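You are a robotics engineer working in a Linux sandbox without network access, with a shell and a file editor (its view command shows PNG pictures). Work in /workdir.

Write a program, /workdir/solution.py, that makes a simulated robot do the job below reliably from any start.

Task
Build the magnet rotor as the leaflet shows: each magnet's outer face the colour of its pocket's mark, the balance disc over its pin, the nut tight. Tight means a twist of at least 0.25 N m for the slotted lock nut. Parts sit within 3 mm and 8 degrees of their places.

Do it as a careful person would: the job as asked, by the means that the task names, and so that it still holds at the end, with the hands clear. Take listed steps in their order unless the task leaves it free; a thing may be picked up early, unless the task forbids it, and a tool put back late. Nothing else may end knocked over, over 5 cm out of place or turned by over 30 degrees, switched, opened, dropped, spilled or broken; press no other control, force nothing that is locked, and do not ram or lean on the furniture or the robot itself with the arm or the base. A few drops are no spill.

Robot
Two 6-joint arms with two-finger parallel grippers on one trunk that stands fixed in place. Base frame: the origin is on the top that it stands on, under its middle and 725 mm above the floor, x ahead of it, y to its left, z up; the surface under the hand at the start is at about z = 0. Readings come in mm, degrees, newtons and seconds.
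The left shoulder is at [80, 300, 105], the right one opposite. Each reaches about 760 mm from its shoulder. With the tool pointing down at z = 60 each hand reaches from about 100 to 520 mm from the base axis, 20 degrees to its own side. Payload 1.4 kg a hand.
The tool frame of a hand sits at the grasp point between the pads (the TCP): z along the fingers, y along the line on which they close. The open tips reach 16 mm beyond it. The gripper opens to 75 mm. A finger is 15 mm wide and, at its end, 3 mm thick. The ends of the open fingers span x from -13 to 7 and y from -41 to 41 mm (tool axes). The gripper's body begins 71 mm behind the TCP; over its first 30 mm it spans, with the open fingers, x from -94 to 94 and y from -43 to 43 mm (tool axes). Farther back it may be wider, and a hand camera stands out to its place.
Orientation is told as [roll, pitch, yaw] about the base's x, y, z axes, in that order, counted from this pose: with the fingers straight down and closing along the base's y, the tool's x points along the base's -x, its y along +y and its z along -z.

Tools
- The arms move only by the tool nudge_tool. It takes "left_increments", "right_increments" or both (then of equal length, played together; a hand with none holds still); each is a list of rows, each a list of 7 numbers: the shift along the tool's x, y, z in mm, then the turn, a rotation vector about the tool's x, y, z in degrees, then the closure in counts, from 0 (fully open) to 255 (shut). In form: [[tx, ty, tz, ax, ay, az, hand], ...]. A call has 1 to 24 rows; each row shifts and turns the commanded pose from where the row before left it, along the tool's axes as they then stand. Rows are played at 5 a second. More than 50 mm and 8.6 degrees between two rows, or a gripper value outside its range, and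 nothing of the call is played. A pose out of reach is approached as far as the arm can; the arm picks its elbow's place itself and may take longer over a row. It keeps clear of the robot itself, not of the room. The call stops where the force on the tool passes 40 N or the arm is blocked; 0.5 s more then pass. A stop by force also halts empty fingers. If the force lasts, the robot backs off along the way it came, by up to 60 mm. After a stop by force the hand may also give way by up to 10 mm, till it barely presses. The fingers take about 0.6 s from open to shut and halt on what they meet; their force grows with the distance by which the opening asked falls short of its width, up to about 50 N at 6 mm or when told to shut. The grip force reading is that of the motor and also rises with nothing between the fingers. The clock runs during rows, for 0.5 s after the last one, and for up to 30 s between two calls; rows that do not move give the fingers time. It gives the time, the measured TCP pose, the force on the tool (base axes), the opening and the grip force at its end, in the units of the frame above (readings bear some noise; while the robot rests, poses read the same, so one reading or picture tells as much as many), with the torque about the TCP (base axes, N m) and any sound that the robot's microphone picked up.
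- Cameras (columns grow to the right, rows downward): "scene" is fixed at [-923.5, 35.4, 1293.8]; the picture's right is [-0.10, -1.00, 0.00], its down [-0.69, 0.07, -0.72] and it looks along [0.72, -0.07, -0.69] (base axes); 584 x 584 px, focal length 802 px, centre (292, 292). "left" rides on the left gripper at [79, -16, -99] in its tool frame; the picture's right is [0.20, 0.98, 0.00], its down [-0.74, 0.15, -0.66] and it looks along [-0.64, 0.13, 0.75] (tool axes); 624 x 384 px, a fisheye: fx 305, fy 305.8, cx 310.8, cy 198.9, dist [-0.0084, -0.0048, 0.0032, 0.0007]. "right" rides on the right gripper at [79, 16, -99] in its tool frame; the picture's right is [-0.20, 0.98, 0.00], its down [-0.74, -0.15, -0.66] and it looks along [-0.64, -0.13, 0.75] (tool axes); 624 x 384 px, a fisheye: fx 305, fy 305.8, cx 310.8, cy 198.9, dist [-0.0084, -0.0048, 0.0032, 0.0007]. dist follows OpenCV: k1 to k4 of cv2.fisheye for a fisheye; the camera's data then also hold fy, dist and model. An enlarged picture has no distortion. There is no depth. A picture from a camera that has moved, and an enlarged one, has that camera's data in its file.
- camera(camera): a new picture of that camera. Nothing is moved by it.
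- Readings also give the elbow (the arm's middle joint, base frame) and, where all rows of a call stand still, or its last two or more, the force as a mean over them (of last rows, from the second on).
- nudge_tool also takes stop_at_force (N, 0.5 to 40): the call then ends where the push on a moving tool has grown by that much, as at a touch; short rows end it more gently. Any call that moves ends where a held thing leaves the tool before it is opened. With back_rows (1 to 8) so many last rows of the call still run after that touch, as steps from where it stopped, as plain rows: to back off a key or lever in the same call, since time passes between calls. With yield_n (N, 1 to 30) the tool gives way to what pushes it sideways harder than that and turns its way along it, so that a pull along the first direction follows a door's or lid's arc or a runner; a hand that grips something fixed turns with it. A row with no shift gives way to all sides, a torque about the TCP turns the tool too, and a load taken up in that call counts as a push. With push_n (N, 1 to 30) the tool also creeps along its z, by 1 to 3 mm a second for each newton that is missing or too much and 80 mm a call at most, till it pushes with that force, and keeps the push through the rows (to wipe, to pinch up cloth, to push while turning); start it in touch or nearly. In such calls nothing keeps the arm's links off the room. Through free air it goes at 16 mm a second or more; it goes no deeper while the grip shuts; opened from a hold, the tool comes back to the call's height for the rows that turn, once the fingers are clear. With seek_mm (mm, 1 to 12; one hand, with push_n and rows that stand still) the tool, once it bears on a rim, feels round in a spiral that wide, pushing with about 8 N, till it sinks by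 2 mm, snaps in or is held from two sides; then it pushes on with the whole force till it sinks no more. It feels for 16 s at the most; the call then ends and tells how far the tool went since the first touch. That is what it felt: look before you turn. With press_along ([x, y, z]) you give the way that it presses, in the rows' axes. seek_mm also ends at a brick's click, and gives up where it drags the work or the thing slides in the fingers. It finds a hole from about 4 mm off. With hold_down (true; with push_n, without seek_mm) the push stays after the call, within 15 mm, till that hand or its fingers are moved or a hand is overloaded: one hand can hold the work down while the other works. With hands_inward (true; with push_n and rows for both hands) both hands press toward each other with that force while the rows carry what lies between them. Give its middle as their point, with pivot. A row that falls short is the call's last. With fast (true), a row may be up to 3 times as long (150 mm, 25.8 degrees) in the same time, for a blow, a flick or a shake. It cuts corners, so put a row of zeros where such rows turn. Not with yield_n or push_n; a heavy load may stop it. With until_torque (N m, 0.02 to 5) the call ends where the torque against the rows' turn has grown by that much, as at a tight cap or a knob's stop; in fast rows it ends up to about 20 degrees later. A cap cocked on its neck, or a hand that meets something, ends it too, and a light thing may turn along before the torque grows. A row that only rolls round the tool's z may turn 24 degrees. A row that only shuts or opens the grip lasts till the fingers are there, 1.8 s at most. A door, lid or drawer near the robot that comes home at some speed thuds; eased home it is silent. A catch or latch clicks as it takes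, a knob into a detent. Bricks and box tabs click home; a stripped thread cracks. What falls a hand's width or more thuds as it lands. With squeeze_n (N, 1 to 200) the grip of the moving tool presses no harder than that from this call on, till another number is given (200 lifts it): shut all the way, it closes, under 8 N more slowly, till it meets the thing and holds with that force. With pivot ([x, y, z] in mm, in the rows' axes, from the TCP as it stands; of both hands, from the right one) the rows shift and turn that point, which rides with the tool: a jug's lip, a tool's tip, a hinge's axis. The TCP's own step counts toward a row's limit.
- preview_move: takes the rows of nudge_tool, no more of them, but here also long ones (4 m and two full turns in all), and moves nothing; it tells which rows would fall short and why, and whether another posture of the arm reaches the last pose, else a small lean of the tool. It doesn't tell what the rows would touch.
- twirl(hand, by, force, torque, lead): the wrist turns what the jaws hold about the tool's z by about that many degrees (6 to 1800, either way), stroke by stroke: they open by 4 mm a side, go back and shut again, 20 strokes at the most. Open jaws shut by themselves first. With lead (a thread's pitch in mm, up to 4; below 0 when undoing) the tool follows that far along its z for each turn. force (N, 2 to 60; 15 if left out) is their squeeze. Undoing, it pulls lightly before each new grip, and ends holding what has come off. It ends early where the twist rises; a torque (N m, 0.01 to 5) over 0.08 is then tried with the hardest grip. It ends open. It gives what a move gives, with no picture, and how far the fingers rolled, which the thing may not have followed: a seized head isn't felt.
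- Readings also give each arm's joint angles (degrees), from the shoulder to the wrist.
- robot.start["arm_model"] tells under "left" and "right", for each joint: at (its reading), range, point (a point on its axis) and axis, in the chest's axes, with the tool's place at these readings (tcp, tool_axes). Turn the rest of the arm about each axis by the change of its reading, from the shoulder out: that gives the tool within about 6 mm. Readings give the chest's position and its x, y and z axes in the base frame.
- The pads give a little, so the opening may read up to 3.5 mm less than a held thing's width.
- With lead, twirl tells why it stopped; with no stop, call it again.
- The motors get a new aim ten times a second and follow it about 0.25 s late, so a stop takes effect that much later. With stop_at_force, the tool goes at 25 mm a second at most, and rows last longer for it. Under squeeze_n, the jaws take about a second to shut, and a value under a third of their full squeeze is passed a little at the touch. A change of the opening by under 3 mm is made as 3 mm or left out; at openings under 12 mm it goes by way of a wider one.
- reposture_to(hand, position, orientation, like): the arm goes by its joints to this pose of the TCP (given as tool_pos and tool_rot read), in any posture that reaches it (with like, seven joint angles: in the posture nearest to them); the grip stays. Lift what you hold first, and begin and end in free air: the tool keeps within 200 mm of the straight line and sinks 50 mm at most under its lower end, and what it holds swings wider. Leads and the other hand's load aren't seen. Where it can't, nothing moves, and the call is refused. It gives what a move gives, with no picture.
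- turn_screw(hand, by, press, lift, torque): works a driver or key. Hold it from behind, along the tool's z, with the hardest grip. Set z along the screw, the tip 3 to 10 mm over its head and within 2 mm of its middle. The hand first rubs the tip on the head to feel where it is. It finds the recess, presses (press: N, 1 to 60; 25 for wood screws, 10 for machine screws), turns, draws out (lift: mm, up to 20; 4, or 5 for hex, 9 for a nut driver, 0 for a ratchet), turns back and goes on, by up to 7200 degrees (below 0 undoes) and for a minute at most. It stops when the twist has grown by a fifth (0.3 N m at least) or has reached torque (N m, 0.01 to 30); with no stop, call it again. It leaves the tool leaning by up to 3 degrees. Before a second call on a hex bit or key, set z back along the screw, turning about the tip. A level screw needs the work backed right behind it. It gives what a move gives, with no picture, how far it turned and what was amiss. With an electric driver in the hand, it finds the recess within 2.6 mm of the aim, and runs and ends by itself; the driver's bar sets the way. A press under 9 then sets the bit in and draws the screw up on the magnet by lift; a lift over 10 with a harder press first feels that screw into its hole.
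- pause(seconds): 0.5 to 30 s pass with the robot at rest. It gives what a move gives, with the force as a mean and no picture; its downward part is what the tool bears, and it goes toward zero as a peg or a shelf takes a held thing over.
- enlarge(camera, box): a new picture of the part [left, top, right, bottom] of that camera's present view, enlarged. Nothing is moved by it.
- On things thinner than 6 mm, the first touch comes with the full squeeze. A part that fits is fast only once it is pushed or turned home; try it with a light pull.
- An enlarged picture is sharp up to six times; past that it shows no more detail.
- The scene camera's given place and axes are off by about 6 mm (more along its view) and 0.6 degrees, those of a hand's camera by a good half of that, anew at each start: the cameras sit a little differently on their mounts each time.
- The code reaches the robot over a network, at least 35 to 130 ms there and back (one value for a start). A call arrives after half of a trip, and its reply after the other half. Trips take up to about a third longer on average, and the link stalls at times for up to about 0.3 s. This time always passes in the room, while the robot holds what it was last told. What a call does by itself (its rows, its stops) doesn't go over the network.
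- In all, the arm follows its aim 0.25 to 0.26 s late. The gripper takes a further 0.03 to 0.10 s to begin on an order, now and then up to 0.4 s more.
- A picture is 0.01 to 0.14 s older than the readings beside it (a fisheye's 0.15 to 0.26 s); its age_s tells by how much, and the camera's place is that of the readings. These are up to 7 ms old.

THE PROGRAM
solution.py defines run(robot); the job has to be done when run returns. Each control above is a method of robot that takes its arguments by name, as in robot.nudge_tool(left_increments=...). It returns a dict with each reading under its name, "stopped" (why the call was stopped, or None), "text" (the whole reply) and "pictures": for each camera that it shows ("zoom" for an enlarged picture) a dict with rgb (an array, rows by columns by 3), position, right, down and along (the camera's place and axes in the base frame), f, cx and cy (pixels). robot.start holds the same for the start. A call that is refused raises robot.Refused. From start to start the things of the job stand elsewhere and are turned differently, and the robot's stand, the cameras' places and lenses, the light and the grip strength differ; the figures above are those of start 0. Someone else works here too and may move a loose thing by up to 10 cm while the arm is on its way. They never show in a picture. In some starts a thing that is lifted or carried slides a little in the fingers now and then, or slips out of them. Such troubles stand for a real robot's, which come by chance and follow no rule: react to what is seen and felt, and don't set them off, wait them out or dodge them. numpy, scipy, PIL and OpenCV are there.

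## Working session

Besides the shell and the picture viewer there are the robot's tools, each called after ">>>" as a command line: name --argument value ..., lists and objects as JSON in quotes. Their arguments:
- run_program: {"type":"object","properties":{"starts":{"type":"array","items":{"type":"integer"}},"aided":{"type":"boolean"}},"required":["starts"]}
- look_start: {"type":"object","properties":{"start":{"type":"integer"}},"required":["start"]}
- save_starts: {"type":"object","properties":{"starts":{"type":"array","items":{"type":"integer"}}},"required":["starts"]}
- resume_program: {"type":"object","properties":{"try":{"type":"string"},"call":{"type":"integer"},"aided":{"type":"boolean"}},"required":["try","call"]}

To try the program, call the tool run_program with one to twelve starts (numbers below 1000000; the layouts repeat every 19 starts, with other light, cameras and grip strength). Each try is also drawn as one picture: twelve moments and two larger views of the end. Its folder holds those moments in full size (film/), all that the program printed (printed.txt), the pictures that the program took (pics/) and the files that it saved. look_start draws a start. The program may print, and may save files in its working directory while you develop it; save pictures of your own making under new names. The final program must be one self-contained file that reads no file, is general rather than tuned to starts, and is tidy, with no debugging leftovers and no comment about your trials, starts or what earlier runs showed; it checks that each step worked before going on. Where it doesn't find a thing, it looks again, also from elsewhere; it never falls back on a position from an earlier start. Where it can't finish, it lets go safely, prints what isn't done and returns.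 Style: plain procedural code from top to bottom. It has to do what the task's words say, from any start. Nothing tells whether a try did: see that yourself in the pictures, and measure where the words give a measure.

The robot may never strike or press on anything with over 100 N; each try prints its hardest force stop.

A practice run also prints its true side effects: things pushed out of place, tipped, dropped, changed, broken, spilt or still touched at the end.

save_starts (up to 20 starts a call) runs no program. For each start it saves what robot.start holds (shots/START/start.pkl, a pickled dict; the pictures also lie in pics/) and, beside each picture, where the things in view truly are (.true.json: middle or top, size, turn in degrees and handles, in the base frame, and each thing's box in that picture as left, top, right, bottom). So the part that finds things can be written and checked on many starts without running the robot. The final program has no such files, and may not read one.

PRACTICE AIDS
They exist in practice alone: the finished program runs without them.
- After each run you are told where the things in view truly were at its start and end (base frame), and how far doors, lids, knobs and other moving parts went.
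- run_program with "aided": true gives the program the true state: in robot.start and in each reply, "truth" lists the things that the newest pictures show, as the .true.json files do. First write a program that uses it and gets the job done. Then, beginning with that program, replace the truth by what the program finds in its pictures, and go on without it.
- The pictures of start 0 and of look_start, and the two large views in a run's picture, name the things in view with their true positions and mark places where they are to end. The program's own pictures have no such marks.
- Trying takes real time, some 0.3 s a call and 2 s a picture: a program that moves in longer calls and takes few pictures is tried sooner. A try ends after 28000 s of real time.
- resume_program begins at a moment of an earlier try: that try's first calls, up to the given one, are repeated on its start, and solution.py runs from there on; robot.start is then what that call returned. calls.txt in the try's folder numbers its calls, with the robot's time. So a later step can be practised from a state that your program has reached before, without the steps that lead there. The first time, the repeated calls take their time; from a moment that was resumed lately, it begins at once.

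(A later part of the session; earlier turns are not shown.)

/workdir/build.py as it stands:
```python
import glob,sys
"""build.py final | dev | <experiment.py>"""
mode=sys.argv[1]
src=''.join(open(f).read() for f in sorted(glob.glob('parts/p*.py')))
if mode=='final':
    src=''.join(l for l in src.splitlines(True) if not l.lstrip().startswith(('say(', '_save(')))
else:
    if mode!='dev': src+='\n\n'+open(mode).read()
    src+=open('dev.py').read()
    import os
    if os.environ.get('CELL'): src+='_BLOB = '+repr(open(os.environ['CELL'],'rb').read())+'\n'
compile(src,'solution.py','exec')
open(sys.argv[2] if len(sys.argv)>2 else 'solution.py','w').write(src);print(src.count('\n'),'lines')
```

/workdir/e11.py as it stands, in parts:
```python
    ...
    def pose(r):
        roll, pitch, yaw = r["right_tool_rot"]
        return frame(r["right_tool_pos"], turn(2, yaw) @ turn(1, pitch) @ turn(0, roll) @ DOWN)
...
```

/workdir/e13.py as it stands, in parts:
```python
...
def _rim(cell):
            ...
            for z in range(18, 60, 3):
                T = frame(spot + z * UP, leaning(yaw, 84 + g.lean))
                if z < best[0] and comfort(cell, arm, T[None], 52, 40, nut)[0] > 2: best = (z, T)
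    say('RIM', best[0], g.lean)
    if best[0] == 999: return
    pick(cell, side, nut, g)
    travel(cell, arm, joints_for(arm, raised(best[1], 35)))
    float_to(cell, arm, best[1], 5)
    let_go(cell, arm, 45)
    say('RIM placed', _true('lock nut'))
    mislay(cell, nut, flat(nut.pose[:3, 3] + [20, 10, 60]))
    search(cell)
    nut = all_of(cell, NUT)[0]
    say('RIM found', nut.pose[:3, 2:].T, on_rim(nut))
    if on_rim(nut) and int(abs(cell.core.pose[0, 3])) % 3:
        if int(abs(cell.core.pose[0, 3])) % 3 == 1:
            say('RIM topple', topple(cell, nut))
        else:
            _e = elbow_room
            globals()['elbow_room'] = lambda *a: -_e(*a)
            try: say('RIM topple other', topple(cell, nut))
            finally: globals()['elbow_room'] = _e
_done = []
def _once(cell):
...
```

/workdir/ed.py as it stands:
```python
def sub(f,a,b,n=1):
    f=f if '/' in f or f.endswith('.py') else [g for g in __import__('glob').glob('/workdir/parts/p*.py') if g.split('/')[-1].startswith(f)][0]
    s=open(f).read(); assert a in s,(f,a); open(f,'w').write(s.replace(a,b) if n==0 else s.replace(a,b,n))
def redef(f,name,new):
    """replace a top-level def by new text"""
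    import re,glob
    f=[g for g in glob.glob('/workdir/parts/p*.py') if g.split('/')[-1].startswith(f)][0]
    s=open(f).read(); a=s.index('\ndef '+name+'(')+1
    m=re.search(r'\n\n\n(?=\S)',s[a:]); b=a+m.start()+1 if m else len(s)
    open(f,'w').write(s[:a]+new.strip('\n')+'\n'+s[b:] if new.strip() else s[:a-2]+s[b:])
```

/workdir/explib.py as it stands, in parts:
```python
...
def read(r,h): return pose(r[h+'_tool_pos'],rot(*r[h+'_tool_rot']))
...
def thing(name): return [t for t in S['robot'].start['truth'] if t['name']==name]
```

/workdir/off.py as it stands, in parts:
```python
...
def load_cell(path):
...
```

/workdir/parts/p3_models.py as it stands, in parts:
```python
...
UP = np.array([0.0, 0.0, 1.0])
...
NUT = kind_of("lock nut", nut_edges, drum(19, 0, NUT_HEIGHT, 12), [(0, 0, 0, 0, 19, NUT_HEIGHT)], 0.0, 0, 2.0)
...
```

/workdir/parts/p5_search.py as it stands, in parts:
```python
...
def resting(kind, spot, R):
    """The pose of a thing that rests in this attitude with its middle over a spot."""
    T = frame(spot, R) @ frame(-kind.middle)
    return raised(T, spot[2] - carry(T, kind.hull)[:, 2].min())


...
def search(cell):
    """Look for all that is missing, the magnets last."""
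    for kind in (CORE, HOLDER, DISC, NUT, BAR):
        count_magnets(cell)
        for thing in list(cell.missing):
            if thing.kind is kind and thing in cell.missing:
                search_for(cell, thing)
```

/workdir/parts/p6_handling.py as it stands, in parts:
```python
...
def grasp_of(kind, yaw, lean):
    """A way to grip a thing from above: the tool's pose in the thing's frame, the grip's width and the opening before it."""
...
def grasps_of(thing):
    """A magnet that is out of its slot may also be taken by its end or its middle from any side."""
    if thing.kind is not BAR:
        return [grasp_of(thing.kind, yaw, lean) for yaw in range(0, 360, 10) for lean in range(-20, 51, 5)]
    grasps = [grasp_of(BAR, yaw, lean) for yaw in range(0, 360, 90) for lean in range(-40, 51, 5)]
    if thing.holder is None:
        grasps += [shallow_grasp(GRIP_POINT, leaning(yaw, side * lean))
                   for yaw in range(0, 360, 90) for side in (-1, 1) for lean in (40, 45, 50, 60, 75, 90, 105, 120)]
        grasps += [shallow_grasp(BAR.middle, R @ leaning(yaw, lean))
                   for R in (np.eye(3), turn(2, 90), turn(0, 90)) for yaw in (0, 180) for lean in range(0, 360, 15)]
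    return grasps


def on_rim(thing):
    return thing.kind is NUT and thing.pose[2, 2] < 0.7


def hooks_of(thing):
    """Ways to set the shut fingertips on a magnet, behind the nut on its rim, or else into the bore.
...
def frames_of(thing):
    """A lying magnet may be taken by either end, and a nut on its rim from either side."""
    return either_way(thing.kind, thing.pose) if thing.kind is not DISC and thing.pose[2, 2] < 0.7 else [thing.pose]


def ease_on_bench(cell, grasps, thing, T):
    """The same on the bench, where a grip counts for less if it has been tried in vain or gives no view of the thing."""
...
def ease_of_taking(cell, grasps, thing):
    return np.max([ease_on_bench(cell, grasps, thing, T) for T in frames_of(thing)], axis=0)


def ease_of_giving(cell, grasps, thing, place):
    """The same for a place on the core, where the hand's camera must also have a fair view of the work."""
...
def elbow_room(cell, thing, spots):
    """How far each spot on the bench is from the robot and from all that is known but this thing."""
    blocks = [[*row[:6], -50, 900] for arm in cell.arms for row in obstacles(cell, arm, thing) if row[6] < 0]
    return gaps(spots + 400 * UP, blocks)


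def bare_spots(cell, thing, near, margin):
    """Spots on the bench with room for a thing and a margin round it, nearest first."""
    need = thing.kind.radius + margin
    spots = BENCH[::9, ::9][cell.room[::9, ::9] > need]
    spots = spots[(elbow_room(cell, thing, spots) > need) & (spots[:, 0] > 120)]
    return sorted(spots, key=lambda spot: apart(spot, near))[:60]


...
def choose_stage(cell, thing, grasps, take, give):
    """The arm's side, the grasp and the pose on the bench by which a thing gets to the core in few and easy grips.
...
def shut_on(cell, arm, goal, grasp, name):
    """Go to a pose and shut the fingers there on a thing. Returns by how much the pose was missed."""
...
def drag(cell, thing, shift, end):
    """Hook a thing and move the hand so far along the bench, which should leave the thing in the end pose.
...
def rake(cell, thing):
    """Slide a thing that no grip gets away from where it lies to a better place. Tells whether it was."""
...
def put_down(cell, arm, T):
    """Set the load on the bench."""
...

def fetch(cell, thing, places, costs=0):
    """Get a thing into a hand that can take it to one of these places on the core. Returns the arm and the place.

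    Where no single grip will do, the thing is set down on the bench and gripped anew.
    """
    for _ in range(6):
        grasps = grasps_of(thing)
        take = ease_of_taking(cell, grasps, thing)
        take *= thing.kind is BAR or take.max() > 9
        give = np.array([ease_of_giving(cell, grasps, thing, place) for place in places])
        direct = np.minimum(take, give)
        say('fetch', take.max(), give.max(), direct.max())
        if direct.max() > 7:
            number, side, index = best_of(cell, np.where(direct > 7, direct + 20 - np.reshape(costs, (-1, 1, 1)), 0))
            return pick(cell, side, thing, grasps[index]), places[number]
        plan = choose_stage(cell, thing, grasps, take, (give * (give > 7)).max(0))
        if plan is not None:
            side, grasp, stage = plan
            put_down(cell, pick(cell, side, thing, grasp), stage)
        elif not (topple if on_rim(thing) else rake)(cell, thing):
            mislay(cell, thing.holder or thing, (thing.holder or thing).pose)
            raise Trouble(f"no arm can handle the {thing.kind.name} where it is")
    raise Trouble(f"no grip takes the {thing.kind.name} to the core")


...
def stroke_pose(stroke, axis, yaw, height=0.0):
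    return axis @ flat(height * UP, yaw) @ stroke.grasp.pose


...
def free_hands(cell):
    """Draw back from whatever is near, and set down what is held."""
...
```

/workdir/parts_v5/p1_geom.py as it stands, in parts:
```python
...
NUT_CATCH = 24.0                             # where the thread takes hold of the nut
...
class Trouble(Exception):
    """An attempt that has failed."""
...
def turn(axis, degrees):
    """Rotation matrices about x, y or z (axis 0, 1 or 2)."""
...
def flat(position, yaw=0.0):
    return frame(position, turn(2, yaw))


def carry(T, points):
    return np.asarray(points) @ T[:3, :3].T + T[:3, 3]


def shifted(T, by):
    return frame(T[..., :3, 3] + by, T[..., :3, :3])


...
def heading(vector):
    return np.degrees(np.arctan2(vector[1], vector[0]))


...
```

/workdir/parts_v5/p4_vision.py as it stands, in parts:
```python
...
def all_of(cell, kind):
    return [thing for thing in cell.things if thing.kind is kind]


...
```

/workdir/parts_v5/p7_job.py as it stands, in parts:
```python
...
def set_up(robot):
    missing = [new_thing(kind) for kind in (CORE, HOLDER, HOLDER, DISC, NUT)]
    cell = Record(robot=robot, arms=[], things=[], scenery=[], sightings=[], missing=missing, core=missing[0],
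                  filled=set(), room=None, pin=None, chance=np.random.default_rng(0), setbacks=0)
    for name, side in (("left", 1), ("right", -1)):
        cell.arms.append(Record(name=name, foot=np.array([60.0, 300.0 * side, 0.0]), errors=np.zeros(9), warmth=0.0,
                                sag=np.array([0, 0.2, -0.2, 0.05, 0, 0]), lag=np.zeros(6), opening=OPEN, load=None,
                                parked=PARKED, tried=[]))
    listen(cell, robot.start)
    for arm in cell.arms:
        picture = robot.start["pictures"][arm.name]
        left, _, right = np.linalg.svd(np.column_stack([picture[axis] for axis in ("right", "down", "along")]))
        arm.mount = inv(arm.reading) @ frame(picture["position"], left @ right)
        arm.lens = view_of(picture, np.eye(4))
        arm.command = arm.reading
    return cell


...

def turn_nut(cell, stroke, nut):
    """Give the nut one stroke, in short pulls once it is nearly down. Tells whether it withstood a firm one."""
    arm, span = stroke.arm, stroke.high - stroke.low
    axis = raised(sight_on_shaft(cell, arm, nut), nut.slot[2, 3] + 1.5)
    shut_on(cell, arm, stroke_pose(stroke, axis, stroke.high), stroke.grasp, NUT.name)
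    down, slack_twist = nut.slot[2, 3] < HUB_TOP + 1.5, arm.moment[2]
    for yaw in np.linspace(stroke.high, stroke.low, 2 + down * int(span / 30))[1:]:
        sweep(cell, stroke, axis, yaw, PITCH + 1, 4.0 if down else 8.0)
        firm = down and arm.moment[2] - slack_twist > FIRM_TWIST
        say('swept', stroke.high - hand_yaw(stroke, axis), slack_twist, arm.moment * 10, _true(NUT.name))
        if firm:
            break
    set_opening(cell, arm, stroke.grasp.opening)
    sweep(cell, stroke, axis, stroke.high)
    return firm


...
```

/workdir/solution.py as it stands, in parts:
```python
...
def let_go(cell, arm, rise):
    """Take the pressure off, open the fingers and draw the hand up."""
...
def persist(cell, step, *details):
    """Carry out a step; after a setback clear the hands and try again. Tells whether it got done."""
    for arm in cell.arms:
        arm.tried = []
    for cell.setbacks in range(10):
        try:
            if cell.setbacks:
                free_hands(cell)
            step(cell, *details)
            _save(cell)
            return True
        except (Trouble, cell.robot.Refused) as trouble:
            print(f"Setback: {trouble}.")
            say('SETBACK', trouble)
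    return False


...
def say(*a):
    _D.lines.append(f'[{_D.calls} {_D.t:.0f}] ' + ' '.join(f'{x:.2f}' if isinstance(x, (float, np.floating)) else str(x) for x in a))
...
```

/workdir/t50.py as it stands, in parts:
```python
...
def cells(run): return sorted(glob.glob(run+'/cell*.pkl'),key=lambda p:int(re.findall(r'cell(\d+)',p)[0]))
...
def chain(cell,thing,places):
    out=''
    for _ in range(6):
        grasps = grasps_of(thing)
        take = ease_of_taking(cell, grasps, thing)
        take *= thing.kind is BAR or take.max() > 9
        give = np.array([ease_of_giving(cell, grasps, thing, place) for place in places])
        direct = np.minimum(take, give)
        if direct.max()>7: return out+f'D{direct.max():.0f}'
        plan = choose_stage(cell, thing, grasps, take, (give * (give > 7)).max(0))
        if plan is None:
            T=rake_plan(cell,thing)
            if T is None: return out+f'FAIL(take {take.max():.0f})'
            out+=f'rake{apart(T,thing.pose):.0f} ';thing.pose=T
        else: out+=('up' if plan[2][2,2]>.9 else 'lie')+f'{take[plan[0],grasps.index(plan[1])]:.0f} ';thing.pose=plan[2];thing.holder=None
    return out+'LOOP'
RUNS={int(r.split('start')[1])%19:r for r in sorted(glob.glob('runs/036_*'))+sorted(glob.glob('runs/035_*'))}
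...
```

```bash
cd /workdir; for d in runs/040_*; do echo "== $d"; grep -E "RIM|rake|hooked|dragged|SETBACK|pick lock|put down|nut down|!!" $d/dev.txt | cut -c1-170 | head -12; done; grep -E "swept|stroke" runs/040_start8/dev.txt | head -24 | cut -c1-150;  grep -E "swept|stroke" runs/040_start0/dev.txt | head -24 | cut -c1-150
```

```text
== runs/040_start0
[81 139] RIM take 31.87
[81 139] RIM 27 -30
[81 139] pick lock nut right [ 532.5 -504.8    0. ] tilt 30.00 lean -30 [[-0.  -0.5 -0.9]
[103 183] RIM placed [([501.0, -555.0, 19.0], 93.0, 90, [-2.0, 40.0])]
[106 186] RIM found [[   1.     0.    -0. ]
[106 186] rake right [ 484.8 -573.1   19. ] [32.   1.1 -0. ] 28.00 [ 0.1 -0.2 -1. ] [([501.0, -555.0, 19.0], 93.0, 90, [-2.0, 40.0])]
[113 203] hooked [1.1 1.  1.5]
[114 207] dragged [1.2 0.5 1.3]
[115 209] raked [ 516.8 -572.     0. ] [([525.0, -553.0, 7.0], 10.0, 0, [0.0, 13.0])]
[116 209] RIM topple True
[116 209] pick lock nut right [ 516.1 -568.6    0. ] tilt 25.00 lean 25 [[ 0.4  0.  -0.9]
[138 244] nut down [-0.5  0.  23.9 -0.  -0.2 -0.3] [([332.0, -163.0, 130.0], 53.0, 0, [123.0, 136.0])]
== runs/040_start1
[77 136] RIM take 31.87
[77 136] RIM 27 -30
[77 136] pick lock nut right [ 538.6 -437.3    0. ] tilt 30.00 lean -30 [[ 0.4  0.3 -0.9]
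[91 172] RIM placed [([599.0, -399.0, 19.0], 91.0, 90, [-8.0, 46.0])]
[94 174] RIM found [[   1.     0.    -0. ]
[94 174] rake right [ 590.7 -391.8   19. ] [32.   0.6 -0. ] 25.00 [ 0.3 -0.  -0.9] [([599.0, -399.0, 19.0], 91.0, 90, [-8.0, 46.0])]
[100 190] hooked [-0.   0.6 -0.6]
[101 194] dragged [ 0.  -0.6 -0.3]
[102 196] raked [ 622.7 -391.1    0. ] [([622.0, -398.0, 7.0], 144.0, 0, [0.0, 13.0])]
[103 196] pick lock nut right [ 618.8 -390.     0. ] tilt 30.00 lean 30 [[ 0.5 -0.2 -0.9]
[121 227] nut down [ 1.2 -0.3 23.3 -0.  -0.2  0.3] [([332.0, -163.0, 130.0], -170.0, 0, [123.0, 136.0])]
== runs/040_start14
[102 164] RIM take 31.87
[102 164] RIM 27 -30
[102 164] pick lock nut left [  85. -116.    0.] tilt 30.00 lean -30 [[-0.5  0.  -0.9]
[125 210] RIM placed [([158.0, -111.0, 19.0], 14.0, 90, [-7.0, 45.0])]
[128 213] RIM found [[  -0.2    1.    -0. ]
[128 213] rake left [ 160.9 -105.5   24. ] [  7.6 -31.1   0. ] 31.00 [-0.  0. -1.] [([158.0, -111.0, 19.0], 14.0, 90, [-7.0, 45.0])]
[138 237] hooked [-0.7  0.5 -2.1]
[139 241] dragged [ 0.9  0.5 -1. ]
[141 244] raked [ 168.5 -136.6    0. ] [([164.0, -132.0, 7.0], 52.0, 0, [0.0, 13.0])]
[142 244] RIM topple True
[142 244] pick lock nut left [ 165.5 -131.5    6.5] tilt 15.00 lean 15 [[-0.1 -0.2 -1. ]
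[160 277] nut down [ 0.5 -0.1 22.9 -0.4  0.3  0.1] [([332.0, 163.0, 130.0], 97.0, 0, [123.0, 136.0])]
== runs/040_start4
[83 146] RIM take 31.87
[83 146] RIM 27 -30
[83 146] pick lock nut right [ 482.3 -455.4    0. ] tilt 30.00 lean -30 [[-0.1 -0.5 -0.9]
[98 182] RIM placed [([407.0, -415.0, 19.0], -89.0, 90, [-6.0, 44.0])]
[101 185] RIM found [[   1.     0.    -0. ]
[101 185] rake right [ 421.4 -416.5   19. ] [-32.   -0.5   0. ] 31.00 [ 0.  0. -1.] [([407.0, -415.0, 19.0], -89.0, 90, [-6.0, 44.0])]
[107 199] hooked [-0.3 -0.7  1.1]
[108 203] dragged [ 1.8  1.4 -1. ]
[109 205] raked [ 389.4 -417.     0. ] [([384.0, -416.0, 7.0], -111.0, 180, [0.0, 13.0])]
[110 205] RIM topple True
[110 205] pick lock nut right [ 388.5 -416.1    0. ] tilt 15.00 lean 15 [[ 0.1  0.2 -1. ]
[119 222] !! nudge_tool stopped in row 9 (right hand): the held thing left the tool; the commanded pose is now the measured one ['heard: thud', 'stopped in row 9 (right h
== runs/040_start5
[80 134] RIM take 31.87
[80 134] RIM 27 -30
[80 134] pick lock nut right [ 512.8 -404.9    0. ] tilt 30.00 lean -30 [[ 0.3  0.4 -0.9]
[94 168] RIM placed [([444.0, -451.0, 19.0], -89.0, 90, [-6.0, 45.0])]
[100 170] RIM found [[   1.     0.    -0. ]
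[100 170] rake right [ 456.2 -456.1   21.7] [-32.   -0.3   0. ] 31.00 [-0. -0. -1.] [([444.0, -451.0, 19.0], -89.0, 90, [-6.0, 45.0])]
[105 186] hooked [ 1.6 -1.3  1.9]
[106 190] dragged [ 1.5  0.8 -0.9]
[107 192] raked [ 424.2 -456.3    0. ] [([422.0, -453.0, 7.0], -21.0, 180, [0.0, 13.0])]
[108 192] pick lock nut right [ 425.7 -457.7    0. ] tilt 15.00 lean 15 [[ 0.2 -0.2 -1. ]
[127 224] nut down [ 0.8 -1.3 21.2 -0.2 -0.2 -0.4] [([403.0, -234.0, 128.0], 24.0, 178, [120.0, 135.0])]
[353 733] SETBACK the nut does not come tight
== runs/040_start8
[96 169] RIM take 31.87
[96 169] RIM 27 -30
[96 169] pick lock nut right [ 591.2 -306.5    0. ] tilt 30.00 lean -30 [[ 0.2 -0.5 -0.9]
[112 207] RIM placed [([526.0, -259.0, 19.0], 151.0, 90, [-2.0, 40.0])]
[115 211] RIM found [[   0.5    0.9   -0. ]
[115 211] rake right [ 528.8 -267.2   19. ] [-16.2 -27.6   0. ] 29.50 [ 0.1  0.  -1. ] [([526.0, -259.0, 19.0], 151.0, 90, [-2.0, 40.0])]
[121 227] hooked [ 1.1 -0.9  1.7]
[122 231] dragged [-0.6 -0.5 -1.3]
[123 233] raked [ 512.6 -294.8    0. ] [([513.0, -282.0, 7.0], 157.0, 180, [0.0, 13.0])]
[124 233] RIM topple other True
[124 233] pick lock nut right [ 509.  -296.4    0. ] tilt 10.00 lean 10 [[ 0.2  0.  -1. ]
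[143 263] nut down [ 0.6 -0.3 24.3 -0.1 -0.4 -0.1] [([333.0, -163.0, 131.0], -159.0, 179, [124.0, 137.0])]
[146 268] stroke right 5 260 420
[151 278] swept 26.33 -0.03 [ 0.6 -0.8  0.5] [([333.0, -162.0, 124.0], 175.0, 180, [118.0, 131.0])]
[152 281] swept 53.07 -0.03 [0.  0.6 1. ] [([333.0, -163.0, 125.0], 148.0, 180, [118.0, 131.0])]
[153 284] swept 79.89 -0.03 [0.  0.9 0.5] [([333.0, -163.0, 125.0], 122.0, 179, [118.0, 131.0])]
[154 287] swept 106.17 -0.03 [0.2 0.4 0.7] [([333.0, -163.0, 124.0], 95.0, 180, [117.0, 130.0])]
[155 290] swept 132.91 -0.03 [ 0.7 -0.3  0.6] [([332.0, -163.0, 124.0], 69.0, 179, [117.0, 131.0])]
[156 292] swept 159.72 -0.03 [-0.3 -0.2  0.4] [([332.0, -163.0, 124.0], 42.0, 179, [117.0, 130.0])]
[163 307] swept 26.35 -0.02 [0.1 0.2 0.5] [([332.0, -162.0, 124.0], 15.0, 180, [117.0, 130.0])]
[164 310] swept 53.09 -0.02 [ 0.5 -0.9  0.6] [([333.0, -162.0, 124.0], -11.0, 180, [117.0, 130.0])]
[165 313] swept 79.43 -0.02 [ 0.  -0.8  0.5] [([333.0, -162.0, 124.0], -38.0, 180, [117.0, 130.0])]
[166 316] swept 106.23 -0.02 [-0.8  0.6  0.8] [([333.0, -163.0, 124.0], -64.0, 179, [117.0, 131.0])]
[167 319] swept 132.79 -0.02 [-0.5 -0.1  0.6] [([332.0, -163.0, 124.0], -91.0, 179, [117.0, 131.0])]
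[168 322] swept 159.76 -0.02 [-1.2  1.   1.1] [([332.0, -163.0, 124.0], -118.0, 179, [117.0, 131.0])]
[177 339] swept 26.19 0.03 [-0.3  0.5  0.8] [([332.0, -162.0, 124.0], -144.0, 180, [117.0, 131.0])]
[178 342] swept 52.82 0.03 [0.5 0.6 0.7] [([332.0, -163.0, 124.0], -171.0, 179, [117.0, 131.0])]
[179 345] swept 79.45 0.03 [0.2 0.4 0.7] [([333.0, -163.0, 124.0], 163.0, 179, [117.0, 131.0])]
[180 348] swept 106.29 0.03 [-0.6  0.5  0.8] [([333.0, -162.0, 124.0], 136.0, 179, [117.0, 131.0])]
[181 350] swept 133.05 0.03 [-0.6  0.4  0.8] [([332.0, -163.0, 124.0], 109.0, 179, [117.0, 131.0])]
[182 353] swept 159.83 0.03 [-0.8  0.1  0.9] [([332.0, -163.0, 124.0], 82.0, 178, [117.0, 131.0])]
[189 368] swept 26.67 -0.08 [ 0.8 -0.7  0.9] [([333.0, -162.0, 124.0], 56.0, 180, [118.0, 131.0])]
[190 371] swept 53.01 -0.08 [ 0.6 -0.6  1. ] [([333.0, -163.0, 125.0], 30.0, 180, [118.0, 131.0])]
[191 374] swept 79.94 -0.08 [ 0.6 -0.5  0.2] [([333.0, -162.0, 127.0], 3.0, 180, [120.0, 134.0])]
[192 377] swept 106.30 -0.08 [-0.2  0.7  0.5] [([333.0, -163.0, 124.0], -24.0, 180, [117.0, 130.0])]
[193 380] swept 132.87 -0.08 [0.2 0.5 0.8] [([332.0, -163.0, 124.0], -50.0, 180, [117.0, 131.0])]
[141 249] stroke right 10 265 420
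[148 265] swept 154.33 0.00 [-1.6 -0.4  0.8] [([332.0, -163.0, 129.0], -101.0, 0, [122.0, 135.0])]
[157 284] swept 154.73 0.01 [-3.5  2.4  1. ] [([332.0, -163.0, 128.0], 105.0, 0, [122.0, 135.0])]
[167 305] swept 154.79 0.08 [ 0.8 -0.6  0.8] [([332.0, -163.0, 128.0], -50.0, 0, [121.0, 134.0])]
[176 324] swept 154.54 -0.02 [-2.5  2.8  0.9] [([332.0, -163.0, 127.0], 156.0, 0, [120.0, 133.0])]
[184 343] swept 154.70 -0.03 [ 0.3 -1.4  1.2] [([332.0, -163.0, 126.0], 2.0, 0, [120.0, 133.0])]
[193 362] swept 154.63 -0.04 [-3.4  3.5  1.3] [([332.0, -163.0, 126.0], -152.0, 0, [119.0, 132.0])]
[201 381] swept 154.50 -0.04 [-1.   0.6  1. ] [([332.0, -163.0, 125.0], 53.0, 0, [119.0, 132.0])]
[209 396] swept 25.16 0.03 [-1.1  2.1  0.8] [([332.0, -163.0, 125.0], 28.0, 0, [118.0, 131.0])]
[210 399] swept 51.35 0.03 [-0.7  1.5  1.2] [([332.0, -163.0, 125.0], 2.0, 0, [118.0, 131.0])]
[211 402] swept 76.99 0.03 [-2.4 -0.5  0.9] [([332.0, -163.0, 125.0], -24.0, 0, [118.0, 131.0])]
[212 405] swept 102.75 0.03 [-0.7 -0.3  1. ] [([332.0, -163.0, 125.0], -49.0, 0, [118.0, 131.0])]
[213 408] swept 128.37 0.03 [-4.4  0.9  1.2] [([332.0, -163.0, 124.0], -75.0, 0, [118.0, 131.0])]
[214 411] swept 154.50 0.03 [-2.5  3.2  1.3] [([332.0, -163.0, 124.0], -101.0, 0, [118.0, 131.0])]
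[223 428] swept 25.31 0.02 [-0.7  3.7  1.1] [([332.0, -163.0, 124.0], -126.0, 0, [118.0, 131.0])]
[224 431] swept 51.28 0.02 [0.7 3.7 1. ] [([332.0, -163.0, 124.0], -152.0, 0, [118.0, 131.0])]
[225 433] swept 77.42 0.02 [-0.9  1.6  0.6] [([332.0, -163.0, 124.0], -178.0, 0, [118.0, 131.0])]
[226 436] swept 102.89 0.02 [-0.7  0.2  1. ] [([332.0, -163.0, 124.0], 157.0, 0, [117.0, 130.0])]
[227 439] swept 128.95 0.02 [-1.8  0.6  0.9] [([332.0, -163.0, 124.0], 131.0, 0, [117.0, 130.0])]
[228 442] swept 154.76 0.02 [-3.7  4.2  1. ] [([332.0, -163.0, 124.0], 105.0, 0, [117.0, 130.0])]
[235 456] swept 25.33 0.04 [-0.3  1.3  0.6] [([332.0, -163.0, 124.0], 80.0, 0, [117.0, 130.0])]
[236 460] swept 51.21 0.04 [-0.1  1.   1.5] [([332.0, -163.0, 124.0], 54.0, 0, [117.0, 130.0])]
[237 462] swept 74.04 0.04 [2.3 2.2 5.5] [([332.0, -163.0, 124.0], 39.0, 0, [117.0, 130.0])]
[245 476] swept 21.88 0.11 [-0.3  1.8  6.4] [([332.0, -163.0, 124.0], 36.0, 0, [117.0, 130.0])]
```

```bash
cd /workdir && ls runs/040_start8/pics | sed -n '1,400p' | awk -F_ '$1>=95 && $1<=150' | tr '\n' ' '; grep -n "\] fit " runs/040_start8/dev.txt | awk -F'[[ ]' '$2>=96 && $2<=148' | cut -c1-90
```

```text
099_zoom.json 099_zoom.png 102_zoom.json 102_zoom.png 111_zoom.json 111_zoom.png 117_zoom.json 117_zoom.png 121_zoom.json 121_zoom.png 139_right.json 139_right.png 140_zoom.json 140_zoom.png 143_zoom.json 143_zoom.png 150_zoom.json 150_zoom.png 139:[96 169] fit 67 q 0.88 n 130 [ 0.2  1.  -0.7 -0.2  0.1  0.2]
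140:[96 169] fit 68 q 0.87 n 123 [ 0.   0.  -0.1 -0.1  0.1 -0. ]
149:[99 180] fit 69 q 0.76 n 119 [-0.8  0.1 -2.7 -1.4  0.1 -0. ]
150:[99 180] fit 70 q 0.76 n 119 [-0.5  0.6 -9.9 -1.4  0.  -0. ]
151:[99 180] fit 71 q 0.81 n 119 [ 0.8 -0.5  4.4 -1.3  0.2 -0. ]
164:[115 211] fit 72 q 0.90 n 60 [ 0.6 -1.7  0.   0.4  1.   0. ]
171:[118 222] fit 73 q 0.83 n 132 [ 1.  -0.   1.  -0.3  0.1  0. ]
178:[124 233] fit 74 q 0.89 n 129 [ 0.3  0.2 -0.3 -2.   0.7  0. ]
184:[126 238] fit 75 q 0.92 n 140 [ 2.  -0.2 -1.2 -0.6 -2.  -0. ]
190:[134 252] fit 76 q 0.76 n 112 [ 0.1 -0.2 -0.2  0.4 -0.2 -0. ]
191:[134 252] fit 77 q 0.90 n 120 [-0.7 -0.1 -0.3  0.1 -0.4  0.2]
194:[137 255] fit 78 q 0.72 n 112 [ 0.1 -0.2 -0.3  0.4 -0.3 -0. ]
195:[137 255] fit 79 q 0.79 n 118 [ 0.9 -0.3 -0.1 -0.  -0.9 -0.2]
196:[137 255] fit 80 q 0.81 n 118 [ 1.7 -0.9 -6.2 -0.  -0.9 -0.2]
198:[139 257] fit 81 q 0.75 n 112 [ 0.1 -0.1 -0.3  0.5 -0.4 -0. ]
199:[139 257] fit 82 q 0.85 n 126 [-0.1 -0.6  0.2 -0.  -0.7 -0.2]
202:[142 260] fit 83 q 0.72 n 112 [ 0.1 -0.2 -0.3  0.4 -0.3 -0. ]
203:[142 260] fit 84 q 0.86 n 135 [-0.4  0.2  0.3  0.1 -0.4  0.1]
208:[148 272] fit 85 q 0.92 n 143 [ 0.4 -0.8 -0.4  0.7 -0.2  0.3]
209:[148 272] fit 86 q 0.80 n 102 [-0.1 -0.3 -1.1 -0.7  0.1  0. ]
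```

```bash
cd /workdir && python - <<'E'
import cv2,glob,numpy as np
fs=[f'runs/040_start8/fit{n:03d}.jpg' for n in (68,72,73,75,77,86)]+sorted(glob.glob('runs/040_start8/pics/*.png'))[:0]
fs+=[f'runs/040_start8/pics/{n}_zoom.png' for n in ('099','102','121','140','143','150')]
ims=[cv2.resize(cv2.imread(f),(400,400)) for f in fs]
cv2.imwrite('tmp/m.png',np.vstack([np.hstack(ims[i:i+4]) for i in (0,4,8)]))
E
```

```text
(no output)
```

View /workdir/tmp/m.png

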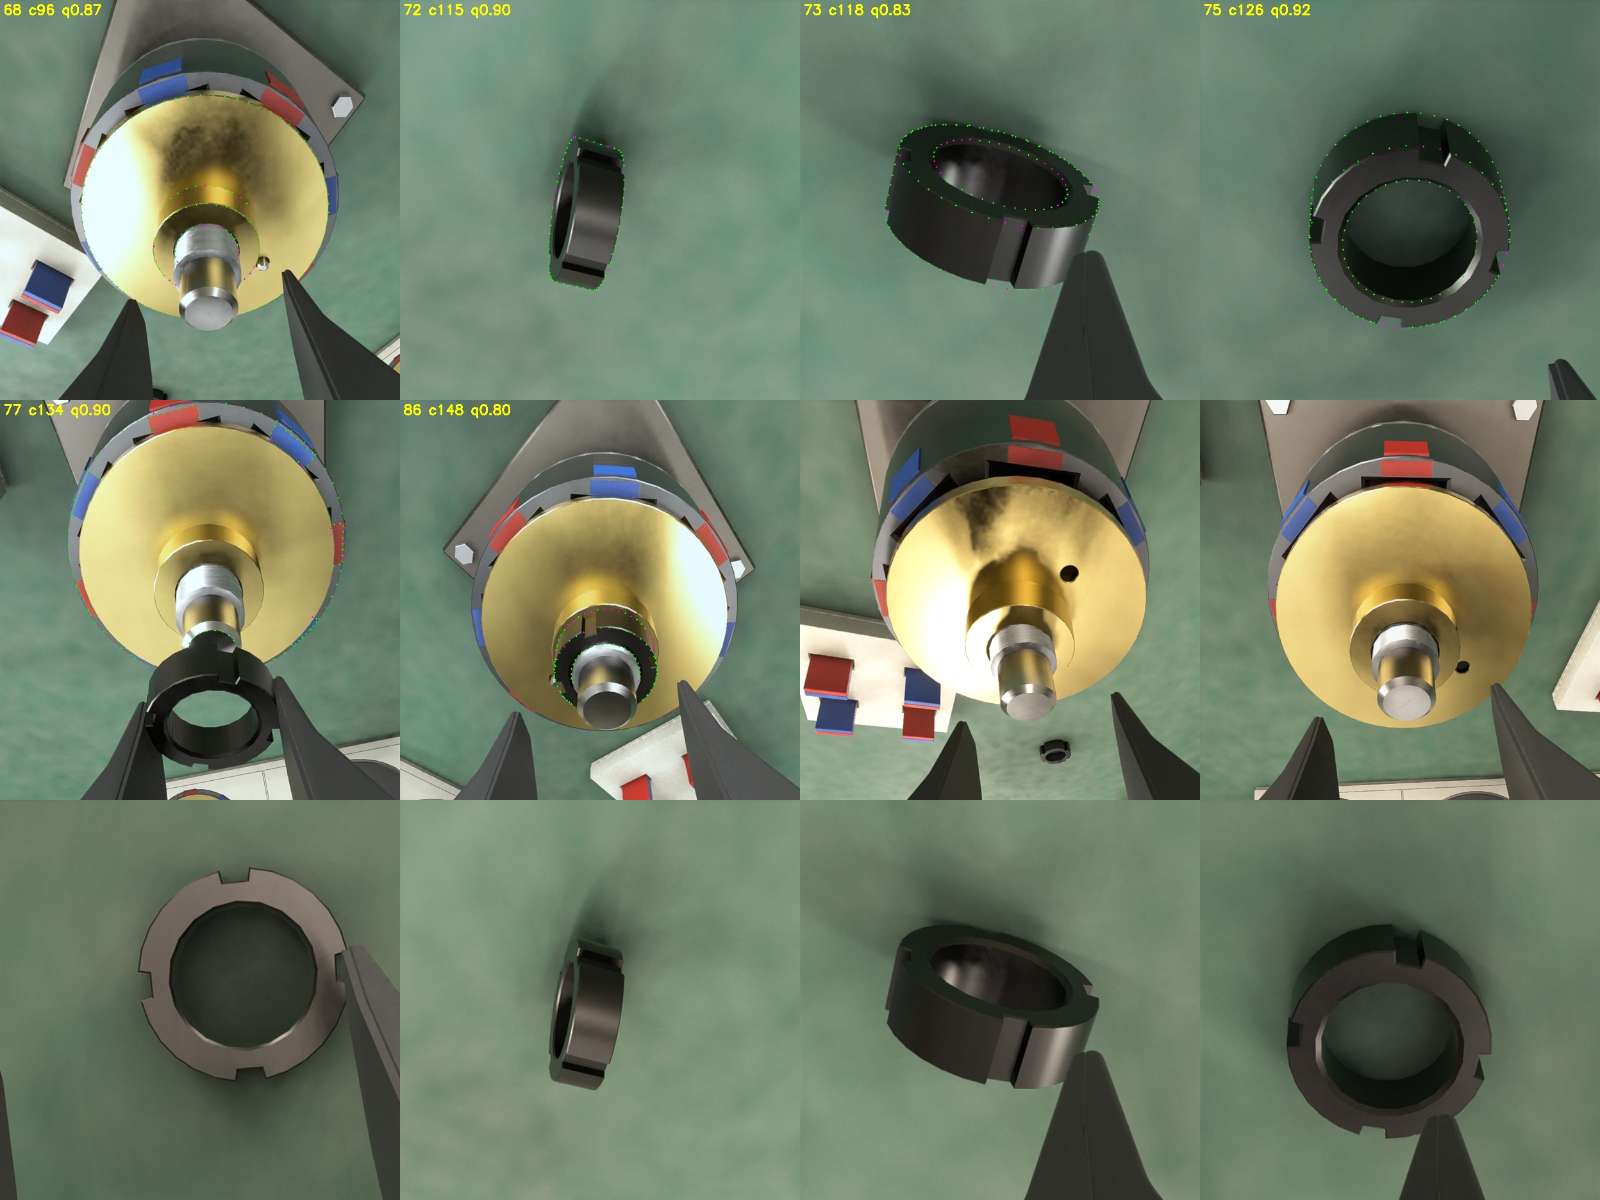

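```bash
cd /workdir && for r in $(ls runs | cut -c1-3 | sort -u | tail -22); do n=$(ls -d runs/${r}_* | wc -l); echo "$r n=$n $(cat runs/${r}_*/printed.txt 2>/dev/null | grep -oE "the [a-z ]+ slipped" | sort | uniq -c | tr '\n' ' ') $(grep -l DROP runs/${r}_*/dev.txt 2>/dev/null | wc -l)"; done; grep -E -B6 -A6 "left the tool" runs/040_start4/dev.txt | cut -c1-200; sed -n '/^def measure_on_shaft/,/^def /p' parts/p4*.py; sed -n '/^def new_thing/,/^def /p' parts/p4*.py
```

```text
019 n=1  0
020 n=1  0
021 n=4       1 the lock nut slipped       2 the magnet slipped  0
022 n=1  0
023 n=1  0
024 n=1  0
025 n=1  0
026 n=4       2 the balance disc slipped       1 the magnet slipped  0
027 n=1  0
028 n=8       1 the lock nut slipped       3 the magnet slipped  0
029 n=1  0
030 n=1  0
031 n=1  0
032 n=1  0
033 n=12       6 the magnet slipped  0
034 n=12       2 the balance disc slipped       2 the lock nut slipped      47 the magnet slipped  11
035 n=12       1 the lock nut slipped       1 the magnet slipped  0
036 n=12       3 the balance disc slipped       3 the lock nut slipped      80 the magnet slipped  12
037 n=12  0
038 n=10      10 the balance disc slipped       8 the lock nut slipped      79 the magnet slipped  10
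039 n=8       1 the balance disc slipped       1 the lock nut slipped  0
040 n=6       1 the lock nut slipped  0
 [-0.9 -1.6 19.1]] width 38.00
[111 210] travel right [-20.   16.4  98.7  63.5  15.2  81.6] [ 0.4 -0.9  0.5 -0.3  0.5  1.6] [ 0.8 -1.7 -0.8 -1.  -0.1 -2.3]
[112 210] fit 68 q 0.80 n 140 [ 1.1  0.9 -0.6  0.6 -0.2  0. ]
[113 212] float [ 0.3 -0.4 -0.3  0.3  0.4 -0.4] [-1.4  2.4 -2.8  3.5  4.1 -1.5] [0 1 1 1 0 0]
[117 217] grip [ 0.2 -0.2  0.5  0.   0.2 -0.1] width 36.60
[118 220] float [ 0.7 -1.   0.9 -0.2  0.2  0.1] [ 0.4 -5.   4.4 -2.3  1.2 -0. ] [0 1 1 1 0 0]
[119 222] !! nudge_tool stopped in row 9 (right hand): the held thing left the tool; the commanded pose is now the measured one ['heard: thud', 'stopped in row 9 (right hand): the held thing left the 
[119 222] SETBACK the lock nut slipped out of the fingers
[120 225] !! nudge_tool None ['heard: thud, thud']
[120 225] travel right [ 15.9 -25.2  92.   78.6   2.8   5.3] [ 1.4  0.3  0.2  1.2  0.4 -0.1] [ 0.8 -1.7 -0.8 -1.  -0.1 -1.1]
[121 225] fit 69 q 0.93 n 173 [ 0.6 -0.2  0.1 -0.1  0.  -0. ]
[121 225] fit 70 q 0.20 n 108 [ 0.1 -0.   0.  -0.1  0.2 -0. ]
[121 225] on shaft lock nut 0.20 [ -0.   -0.1  23.    0.2   0.2 -96.5] [([585.0, -2007.0, -706.0], -84.0, 90, [-732.0, -680.0])]
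def measure_on_shaft(cell, thing, core):
    """Find the disc or the nut on the shaft in the core's latest view. Tells whether it is there."""
    view, model = cell.core.view, thing.kind.edges
    view = behind(view, view.bodies[:4] + core_bodies(cell))
    yaw = heading((inv(core) @ thing.pose)[:3, 0])
    heights = np.arange(0 if thing.kind is DISC else HUB_TOP, 42, 1.0)
    guess = best_match(view, model, [core @ flat((0, 0, 0), yaw)], np.outer(heights, core[:3, 2]), 1.5)
    T, quality = fit_edges(view, model, guess, (0.7, 0.7, 4, 2, 2, 0.01))
    slot = inv(core) @ T
    say('on shaft', thing.kind.name, quality, step_between(np.eye(4), slot), _true(thing.kind.name))
    if quality < 0.5 or norm(slot[:2, 3]) > 3:
        return False
    angle = hole_turn(view, T) if thing.kind is DISC else None
    thing.holder, thing.slot = cell.core, flat(slot[2, 3] * UP, yaw + (angle or 0))
    thing.hole_shows = angle is not None
    thing.pose = cell.core.pose @ thing.slot
    return True


def viewpoints(cell, arm, thing, nearest=115):
def new_thing(kind, pose=None, holder=None):
    """A thing that rides on a holder or on the core has its slot there; a handled one may lie anyhow."""
    return Record(kind=kind, pose=pose, holder=holder, slot=None, handled=kind is BAR, sighting=None, view=None,
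                  hole_shows=False)


def squared_up(kind, T):
```

```bash
cd /workdir && python - <<'E'
import re,glob,numpy as np
e=[];first=[]
for f in sorted(glob.glob('runs/03[3-9]_*/dev.txt')+glob.glob('runs/040_*/dev.txt')):
    seq=[]
    for l in open(f):
        m=re.search(r'on shaft lock nut ([\d.]+) \[([^\]]*)\] (.*)',l)
        if m and float(m[1])>=.5:
            v=np.array(m[2].split(),float)
            if np.hypot(*v[:2])>3: continue
            t=re.search(r'\[([\d.]+), ([\d.]+)\]\)\]',m[3]);c=re.search(r'\(\[[-\d.]+, [-\d.]+, ([\d.]+)\]',m[3])
            seq.append(v[2])
            if c: e.append(v[2]-(float(c[1])-6.5-99))
    if seq and len(seq)<40: first.append((f[5:17],seq[0],min(s-(24-k*160/360*1.5) for k,s in enumerate(seq)).round(1),min(seq),len(seq)))
e=np.array(e);print(len(e),e.mean(),e.std(),np.percentile(e,[0,1,5,50,95,99,100]))
print(sorted(x[1] for x in first));print(sorted(float(x[2]) for x in first)); print(sorted(float(x[3]) for x in first))
E
```

```text
694 -0.6145533141210373 0.2948721491314445 [-1.  -1.  -0.9 -0.7  0.   0.2  0.3]
[np.float64(23.6), np.float64(23.6), np.float64(23.6), np.float64(23.6), np.float64(23.6), np.float64(23.6), np.float64(23.6), np.float64(23.6), np.float64(23.6), np.float64(23.6), np.float64(23.7), np.float64(23.7), np.float64(23.7), np.float64(23.7), np.float64(23.7), np.float64(23.7), np.float64(23.7), np.float64(23.7), np.float64(23.7), np.float64(23.7), np.float64(23.7), np.float64(23.7), np.float64(23.7), np.float64(23.7), np.float64(23.8), np.float64(23.8), np.float64(23.8), np.float64(23.8), np.float64(23.8), np.float64(23.8), np.float64(23.8), np.float64(23.8), np.float64(23.8), np.float64(23.8), np.float64(23.8), np.float64(23.8), np.float64(23.8), np.float64(23.8), np.float64(23.8), np.float64(23.8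), np.float64(23.8), np.float64(23.8), np.float64(23.8), np.float64(23.8), np.float64(23.8), np.float64(23.9), np.float64(23.9), np.float64(23.9), np.float64(23.9), np.float64(23.9), np.float64(23.9), np.float64(24.0), np.float64(24.0), np.float64(24.0), np.float64(24.1)]
[-1.6, -1.4, -1.2, -1.1, -1.0, -1.0, -0.7, -0.6, -0.5, -0.5, -0.5, -0.5, -0.4, -0.4, -0.4, -0.4, -0.4, -0.4, -0.4, -0.4, -0.4, -0.4, -0.3, -0.3, -0.3, -0.3, -0.3, -0.3, -0.3, -0.3, -0.3, -0.3, -0.3, -0.3, -0.3, -0.3, -0.3, -0.3, -0.3, -0.3, -0.3, -0.2, -0.2, -0.2, -0.2, -0.2, -0.2, -0.2, -0.2, -0.2, -0.2, -0.2, -0.2, -0.2, -0.2]
[17.4, 17.5, 17.5, 17.6, 17.6, 17.6, 17.6, 17.6, 17.6, 17.6, 17.6, 17.6, 17.6, 17.6, 17.6, 17.6, 17.6, 17.6, 17.6, 17.6, 17.6, 17.7, 17.7, 17.7, 17.7, 17.7, 17.7, 17.7, 17.7, 17.7, 17.7, 17.7, 17.7, 17.7, 17.7, 17.7, 17.7, 17.7, 17.8, 17.8, 17.8, 17.8, 17.8, 17.8, 17.8, 17.8, 17.8, 17.8, 17.9, 17.9, 17.9, 17.9, 17.9, 17.9, 18.0]
```

```bash
cd /workdir && cat > tmp/edit15.py <<'E'
import sys;sys.path.insert(0,'/workdir')
from ed import *
redef('p6','topple','''
def topple(cell, nut, frames):
    """Push the nut over from its rim along the z axis of one of these frames. Tells whether it was."""
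    ways = [(T, carry(T, 32 * UP) * [1, 1, 0]) for T in frames]
    for nut.pose, spot in sorted(ways, key=lambda way: -elbow_room(cell, nut, way[1])):
        if drag(cell, nut, 32 * nut.pose[:3, 2], flat(spot)):
            return True
    return False
''')
sub('p6',"        elif not (topple if on_rim(thing) else rake)(cell, thing):","        elif not (topple(cell, thing, frames_of(thing)) if on_rim(thing) else rake(cell, thing)):")
sub('p6',"def fetch(cell, thing, places, costs=0):","def fetch(cell, thing, places, costs=0, ease_at=ease_of_giving):")
sub('p6',"take it to one of these places on the core. Returns","take it to one of these places. Returns")
sub('p6',"give = np.array([ease_of_giving(cell, grasps, thing, place) for place in places])","give = np.array([ease_at(cell, grasps, thing, place) for place in places])")
sub('p6','''raise Trouble(f"no grip takes the {thing.kind.name} to the core")''','''raise Trouble(f"no grip takes the {thing.kind.name} to its place")''')
sub('p6',"        return [grasp_of(thing.kind, yaw, lean) for yaw in range(0, 360, 10) for lean in range(-20, 51, 5)]",
"""        leans = range(-30 if thing.kind is NUT else -20, 51, 5)
        return [grasp_of(thing.kind, yaw, lean) for yaw in range(0, 360, 10) for lean in leans]""")
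sub('p7','''def turn_nut(cell, stroke, nut):''','''def turn_over(cell, nut):
    """Take the nut off the shaft, stand it on its rim and push it on over."""
    free_hands(cell)
    ways = [turn(2, yaw) @ turn(1, 80) @ turn(2, spin) for yaw in range(0, 360, 45) for spin in range(0, 360, 90)]
    places = [resting(NUT, spot, R) for spot in bare_spots(cell, nut, cell.core.pose, 45)[::4] for R in ways]
    put_down(cell, *fetch(cell, nut, places, ease_at=ease_on_bench))
    upright = turn(2, heading(nut.pose[:3, 2])) @ turn(1, 90)
    topple(cell, nut, [resting(NUT, carry(nut.pose, NUT.middle) * [1, 1, 0], upright)])


def turn_nut(cell, stroke, nut):''')
sub('p7','''    shut_on(cell, arm, stroke_pose(stroke, axis, stroke.high), stroke.grasp, NUT.name)
''','''    if nut.slot[2, 3] < cell.nut_height - 3:
        turn_over(cell, nut)
        raise Trouble("the nut slid over the thread, as it does when upside down")
    cell.nut_height = min(nut.slot[2, 3], NUT_CATCH)
    shut_on(cell, arm, stroke_pose(stroke, axis, stroke.high), stroke.grasp, NUT.name)
''')
sub('p7',"filled=set(), room=None, pin=None, chance=np.random.default_rng(0), setbacks=0)","filled=set(), room=None, pin=None, nut_height=NUT_CATCH, chance=np.random.default_rng(0), setbacks=0)")
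E
python tmp/edit15.py && cat > t67.py <<'E'
import t50,off
from t50 import *
from multiprocessing import Pool
def one(k):
    t=time.time()
    cell=load_cell(cells(RUNS[k])[-2]);nut=all_of(cell,NUT)[0];out=f'{k} z{nut.pose[2,3]:.0f} '
    ways = [turn(2, yaw) @ turn(1, 80) @ turn(2, spin) for yaw in range(0, 360, 45) for spin in range(0, 360, 90)]
    places = [resting(NUT, spot, R) for spot in bare_spots(cell, nut, cell.core.pose, 45)[::4] for R in ways]
    for _ in range(3):
        grasps=grasps_of(nut);take=ease_of_taking(cell,grasps,nut)
        give=np.array([ease_on_bench(cell,grasps,nut,p) for p in places]);d=np.minimum(take,give)
        out+=f'take {take.max():.0f} give {give.max():.0f} ({(give.max((1,2))>7).sum()}) direct {d.max():.0f} '
        if d.max()>7:
            n,s,i=np.unravel_index(d.argmax(),d.shape);T=places[n]
            U=resting(NUT, carry(T, NUT.middle) * [1, 1, 0], turn(2, heading(T[:3, 2])) @ turn(1, 90));nut.pose=U;nut.holder=None
            hooks=hooks_of(nut);sc=np.min([ease_on_bench(cell, hooks, nut, shifted(U, U[:3,2]*s)) for s in (0,16,32)], axis=0)
            out+=f'{T[:2,3].round()} lean {grasps[i].lean} hook {sc.max():.0f}';break
        plan=choose_stage(cell,nut,grasps,take,(give*(give>7)).max(0))
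        if plan is None: out+='FAIL';break
        nut.pose=plan[2];nut.holder=None;out+='stage | '
    return out+f' {time.time()-t:.0f}s'
if __name__=='__main__':
    with Pool(2) as P:
        for o in P.imap(one,sorted(RUNS)): print(o,flush=True)
E
python t67.py
```

```text
0 z117 take 28 give 22 (284) direct 18 [ 228. -274.] lean 45 hook 31 5s
1 z117 take 28 give 22 (324) direct 18 [ 228. -274.] lean 45 hook 31 6s
2 z117 take 28 give 22 (304) direct 18 [ 228. -274.] lean 45 hook 31 7s
3 z117 take 26 give 22 (284) direct 18 [331. 111.] lean 45 hook 31 8s
4 z117 take 26 give 22 (280) direct 18 [ 269. -285.] lean 45 hook 31 6s
5 z117 take 26 give 22 (272) direct 18 [ 305. -321.] lean 45 hook 31 6s
6 z117 take 28 give 22 (272) direct 18 [ 192. -310.] lean 45 hook 31 5s
7 z117 take 28 give 22 (292) direct 18 [ 377. -419.] lean 45 hook 31 7s
8 z117 take 28 give 22 (252) direct 18 [ 192. -214.] lean 45 hook 31 6s
9 z117 take 28 give 22 (296) direct 18 [ 228. -274.] lean 45 hook 31 7s
10 z0 take 31 give 22 (296) direct 16 [ 414. -316.] lean -30 hook 31 9s
11 z117 take 28 give 22 (224) direct 18 [ 233. -249.] lean 45 hook 31 5s
12 z0 take 19 give 22 (248) direct 9 [ 305. -321.] lean 45 hook 31 10s
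13 z0 take 27 give 22 (280) direct 18 [228. 254.] lean 45 hook 31 9s
14 z0 take 31 give 22 (300) direct 16 [233. 265.] lean -30 hook 31 11s
15 z0 take 31 give 22 (264) direct 16 [ 485. -141.] lean -30 hook 30 9s
16 z117 take 28 give 22 (252) direct 18 [ 269. -321.] lean 45 hook 31 5s
17 z117 take 28 give 22 (320) direct 18 [264. 290.] lean 45 hook 31 5s
18 z116 take 25 give 22 (292) direct 18 [372. 110.] lean 45 hook 31 7s
```

```bash
cd /workdir && python - <<'E'
from ed import *
sub('p6',"""        leans = range(-30 if thing.kind is NUT else -20, 51, 5)
        return [grasp_of(thing.kind, yaw, lean) for yaw in range(0, 360, 10) for lean in leans]""","        return [grasp_of(thing.kind, yaw, lean) for yaw in range(0, 360, 10) for lean in range(-20, 51, 5)]")
s=open('e13.py').read()
a=s.index("    if on_rim(nut) and int(");b=s.index("_done = []")
s=s[:a]+'''    if on_rim(nut):
        T = frames_of(nut)
        say('RIM topple', topple(cell, nut, [max(T, key=lambda T: -T[:3, 2] @ z)]))
'''+s[b:]
s=s.replace("    let_go(cell, arm, 45)\n","    let_go(cell, arm, 45)\n    z = -nut.pose[:3, 2]\n")
open('e13.py','w').write(s)
E
python t67.py | cut -c1-90; python build.py e13.py; sed -i 's/for cell.setbacks in range(10):/for cell.setbacks in range(5):/' solution.py
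```

```text
0 z117 take 28 give 22 (192) direct 18 [ 228. -274.] lean 45 hook 31 3s
1 z117 take 28 give 22 (220) direct 18 [ 228. -274.] lean 45 hook 31 5s
2 z117 take 28 give 22 (212) direct 18 [ 228. -274.] lean 45 hook 31 4s
3 z117 take 26 give 22 (200) direct 18 [331. 111.] lean 45 hook 31 5s
4 z117 take 26 give 22 (216) direct 18 [ 269. -285.] lean 45 hook 31 6s
5 z117 take 26 give 22 (192) direct 18 [ 305. -321.] lean 45 hook 31 6s
6 z117 take 28 give 22 (168) direct 18 [ 192. -310.] lean 45 hook 31 4s
7 z117 take 28 give 22 (212) direct 18 [ 377. -419.] lean 45 hook 31 5s
8 z117 take 28 give 22 (188) direct 18 [ 192. -214.] lean 45 hook 31 5s
9 z117 take 28 give 22 (240) direct 18 [ 228. -274.] lean 45 hook 31 6s
10 z0 take 31 give 22 (204) direct 9 [151.  39.] lean 45 hook 31 9s
11 z117 take 28 give 22 (120) direct 18 [ 233. -249.] lean 45 hook 31 4s
12 z0 take 19 give 22 (196) direct 9 [ 305. -321.] lean 45 hook 31 9s
13 z0 take 27 give 22 (172) direct 18 [228. 254.] lean 45 hook 31 9s
14 z0 take 31 give 22 (228) direct 7 stage | take 31 give 22 (228) direct 18 [ 300. -130.]
15 z0 take 31 give 22 (184) direct 14 [ 187. -239.] lean 45 hook 31 8s
16 z117 take 28 give 22 (172) direct 18 [ 269. -321.] lean 45 hook 31 5s
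17 z117 take 28 give 22 (244) direct 18 [264. 290.] lean 45 hook 31 5s
18 z116 take 25 give 22 (216) direct 18 [372. 110.] lean 45 hook 31 5s
2310 lines
```

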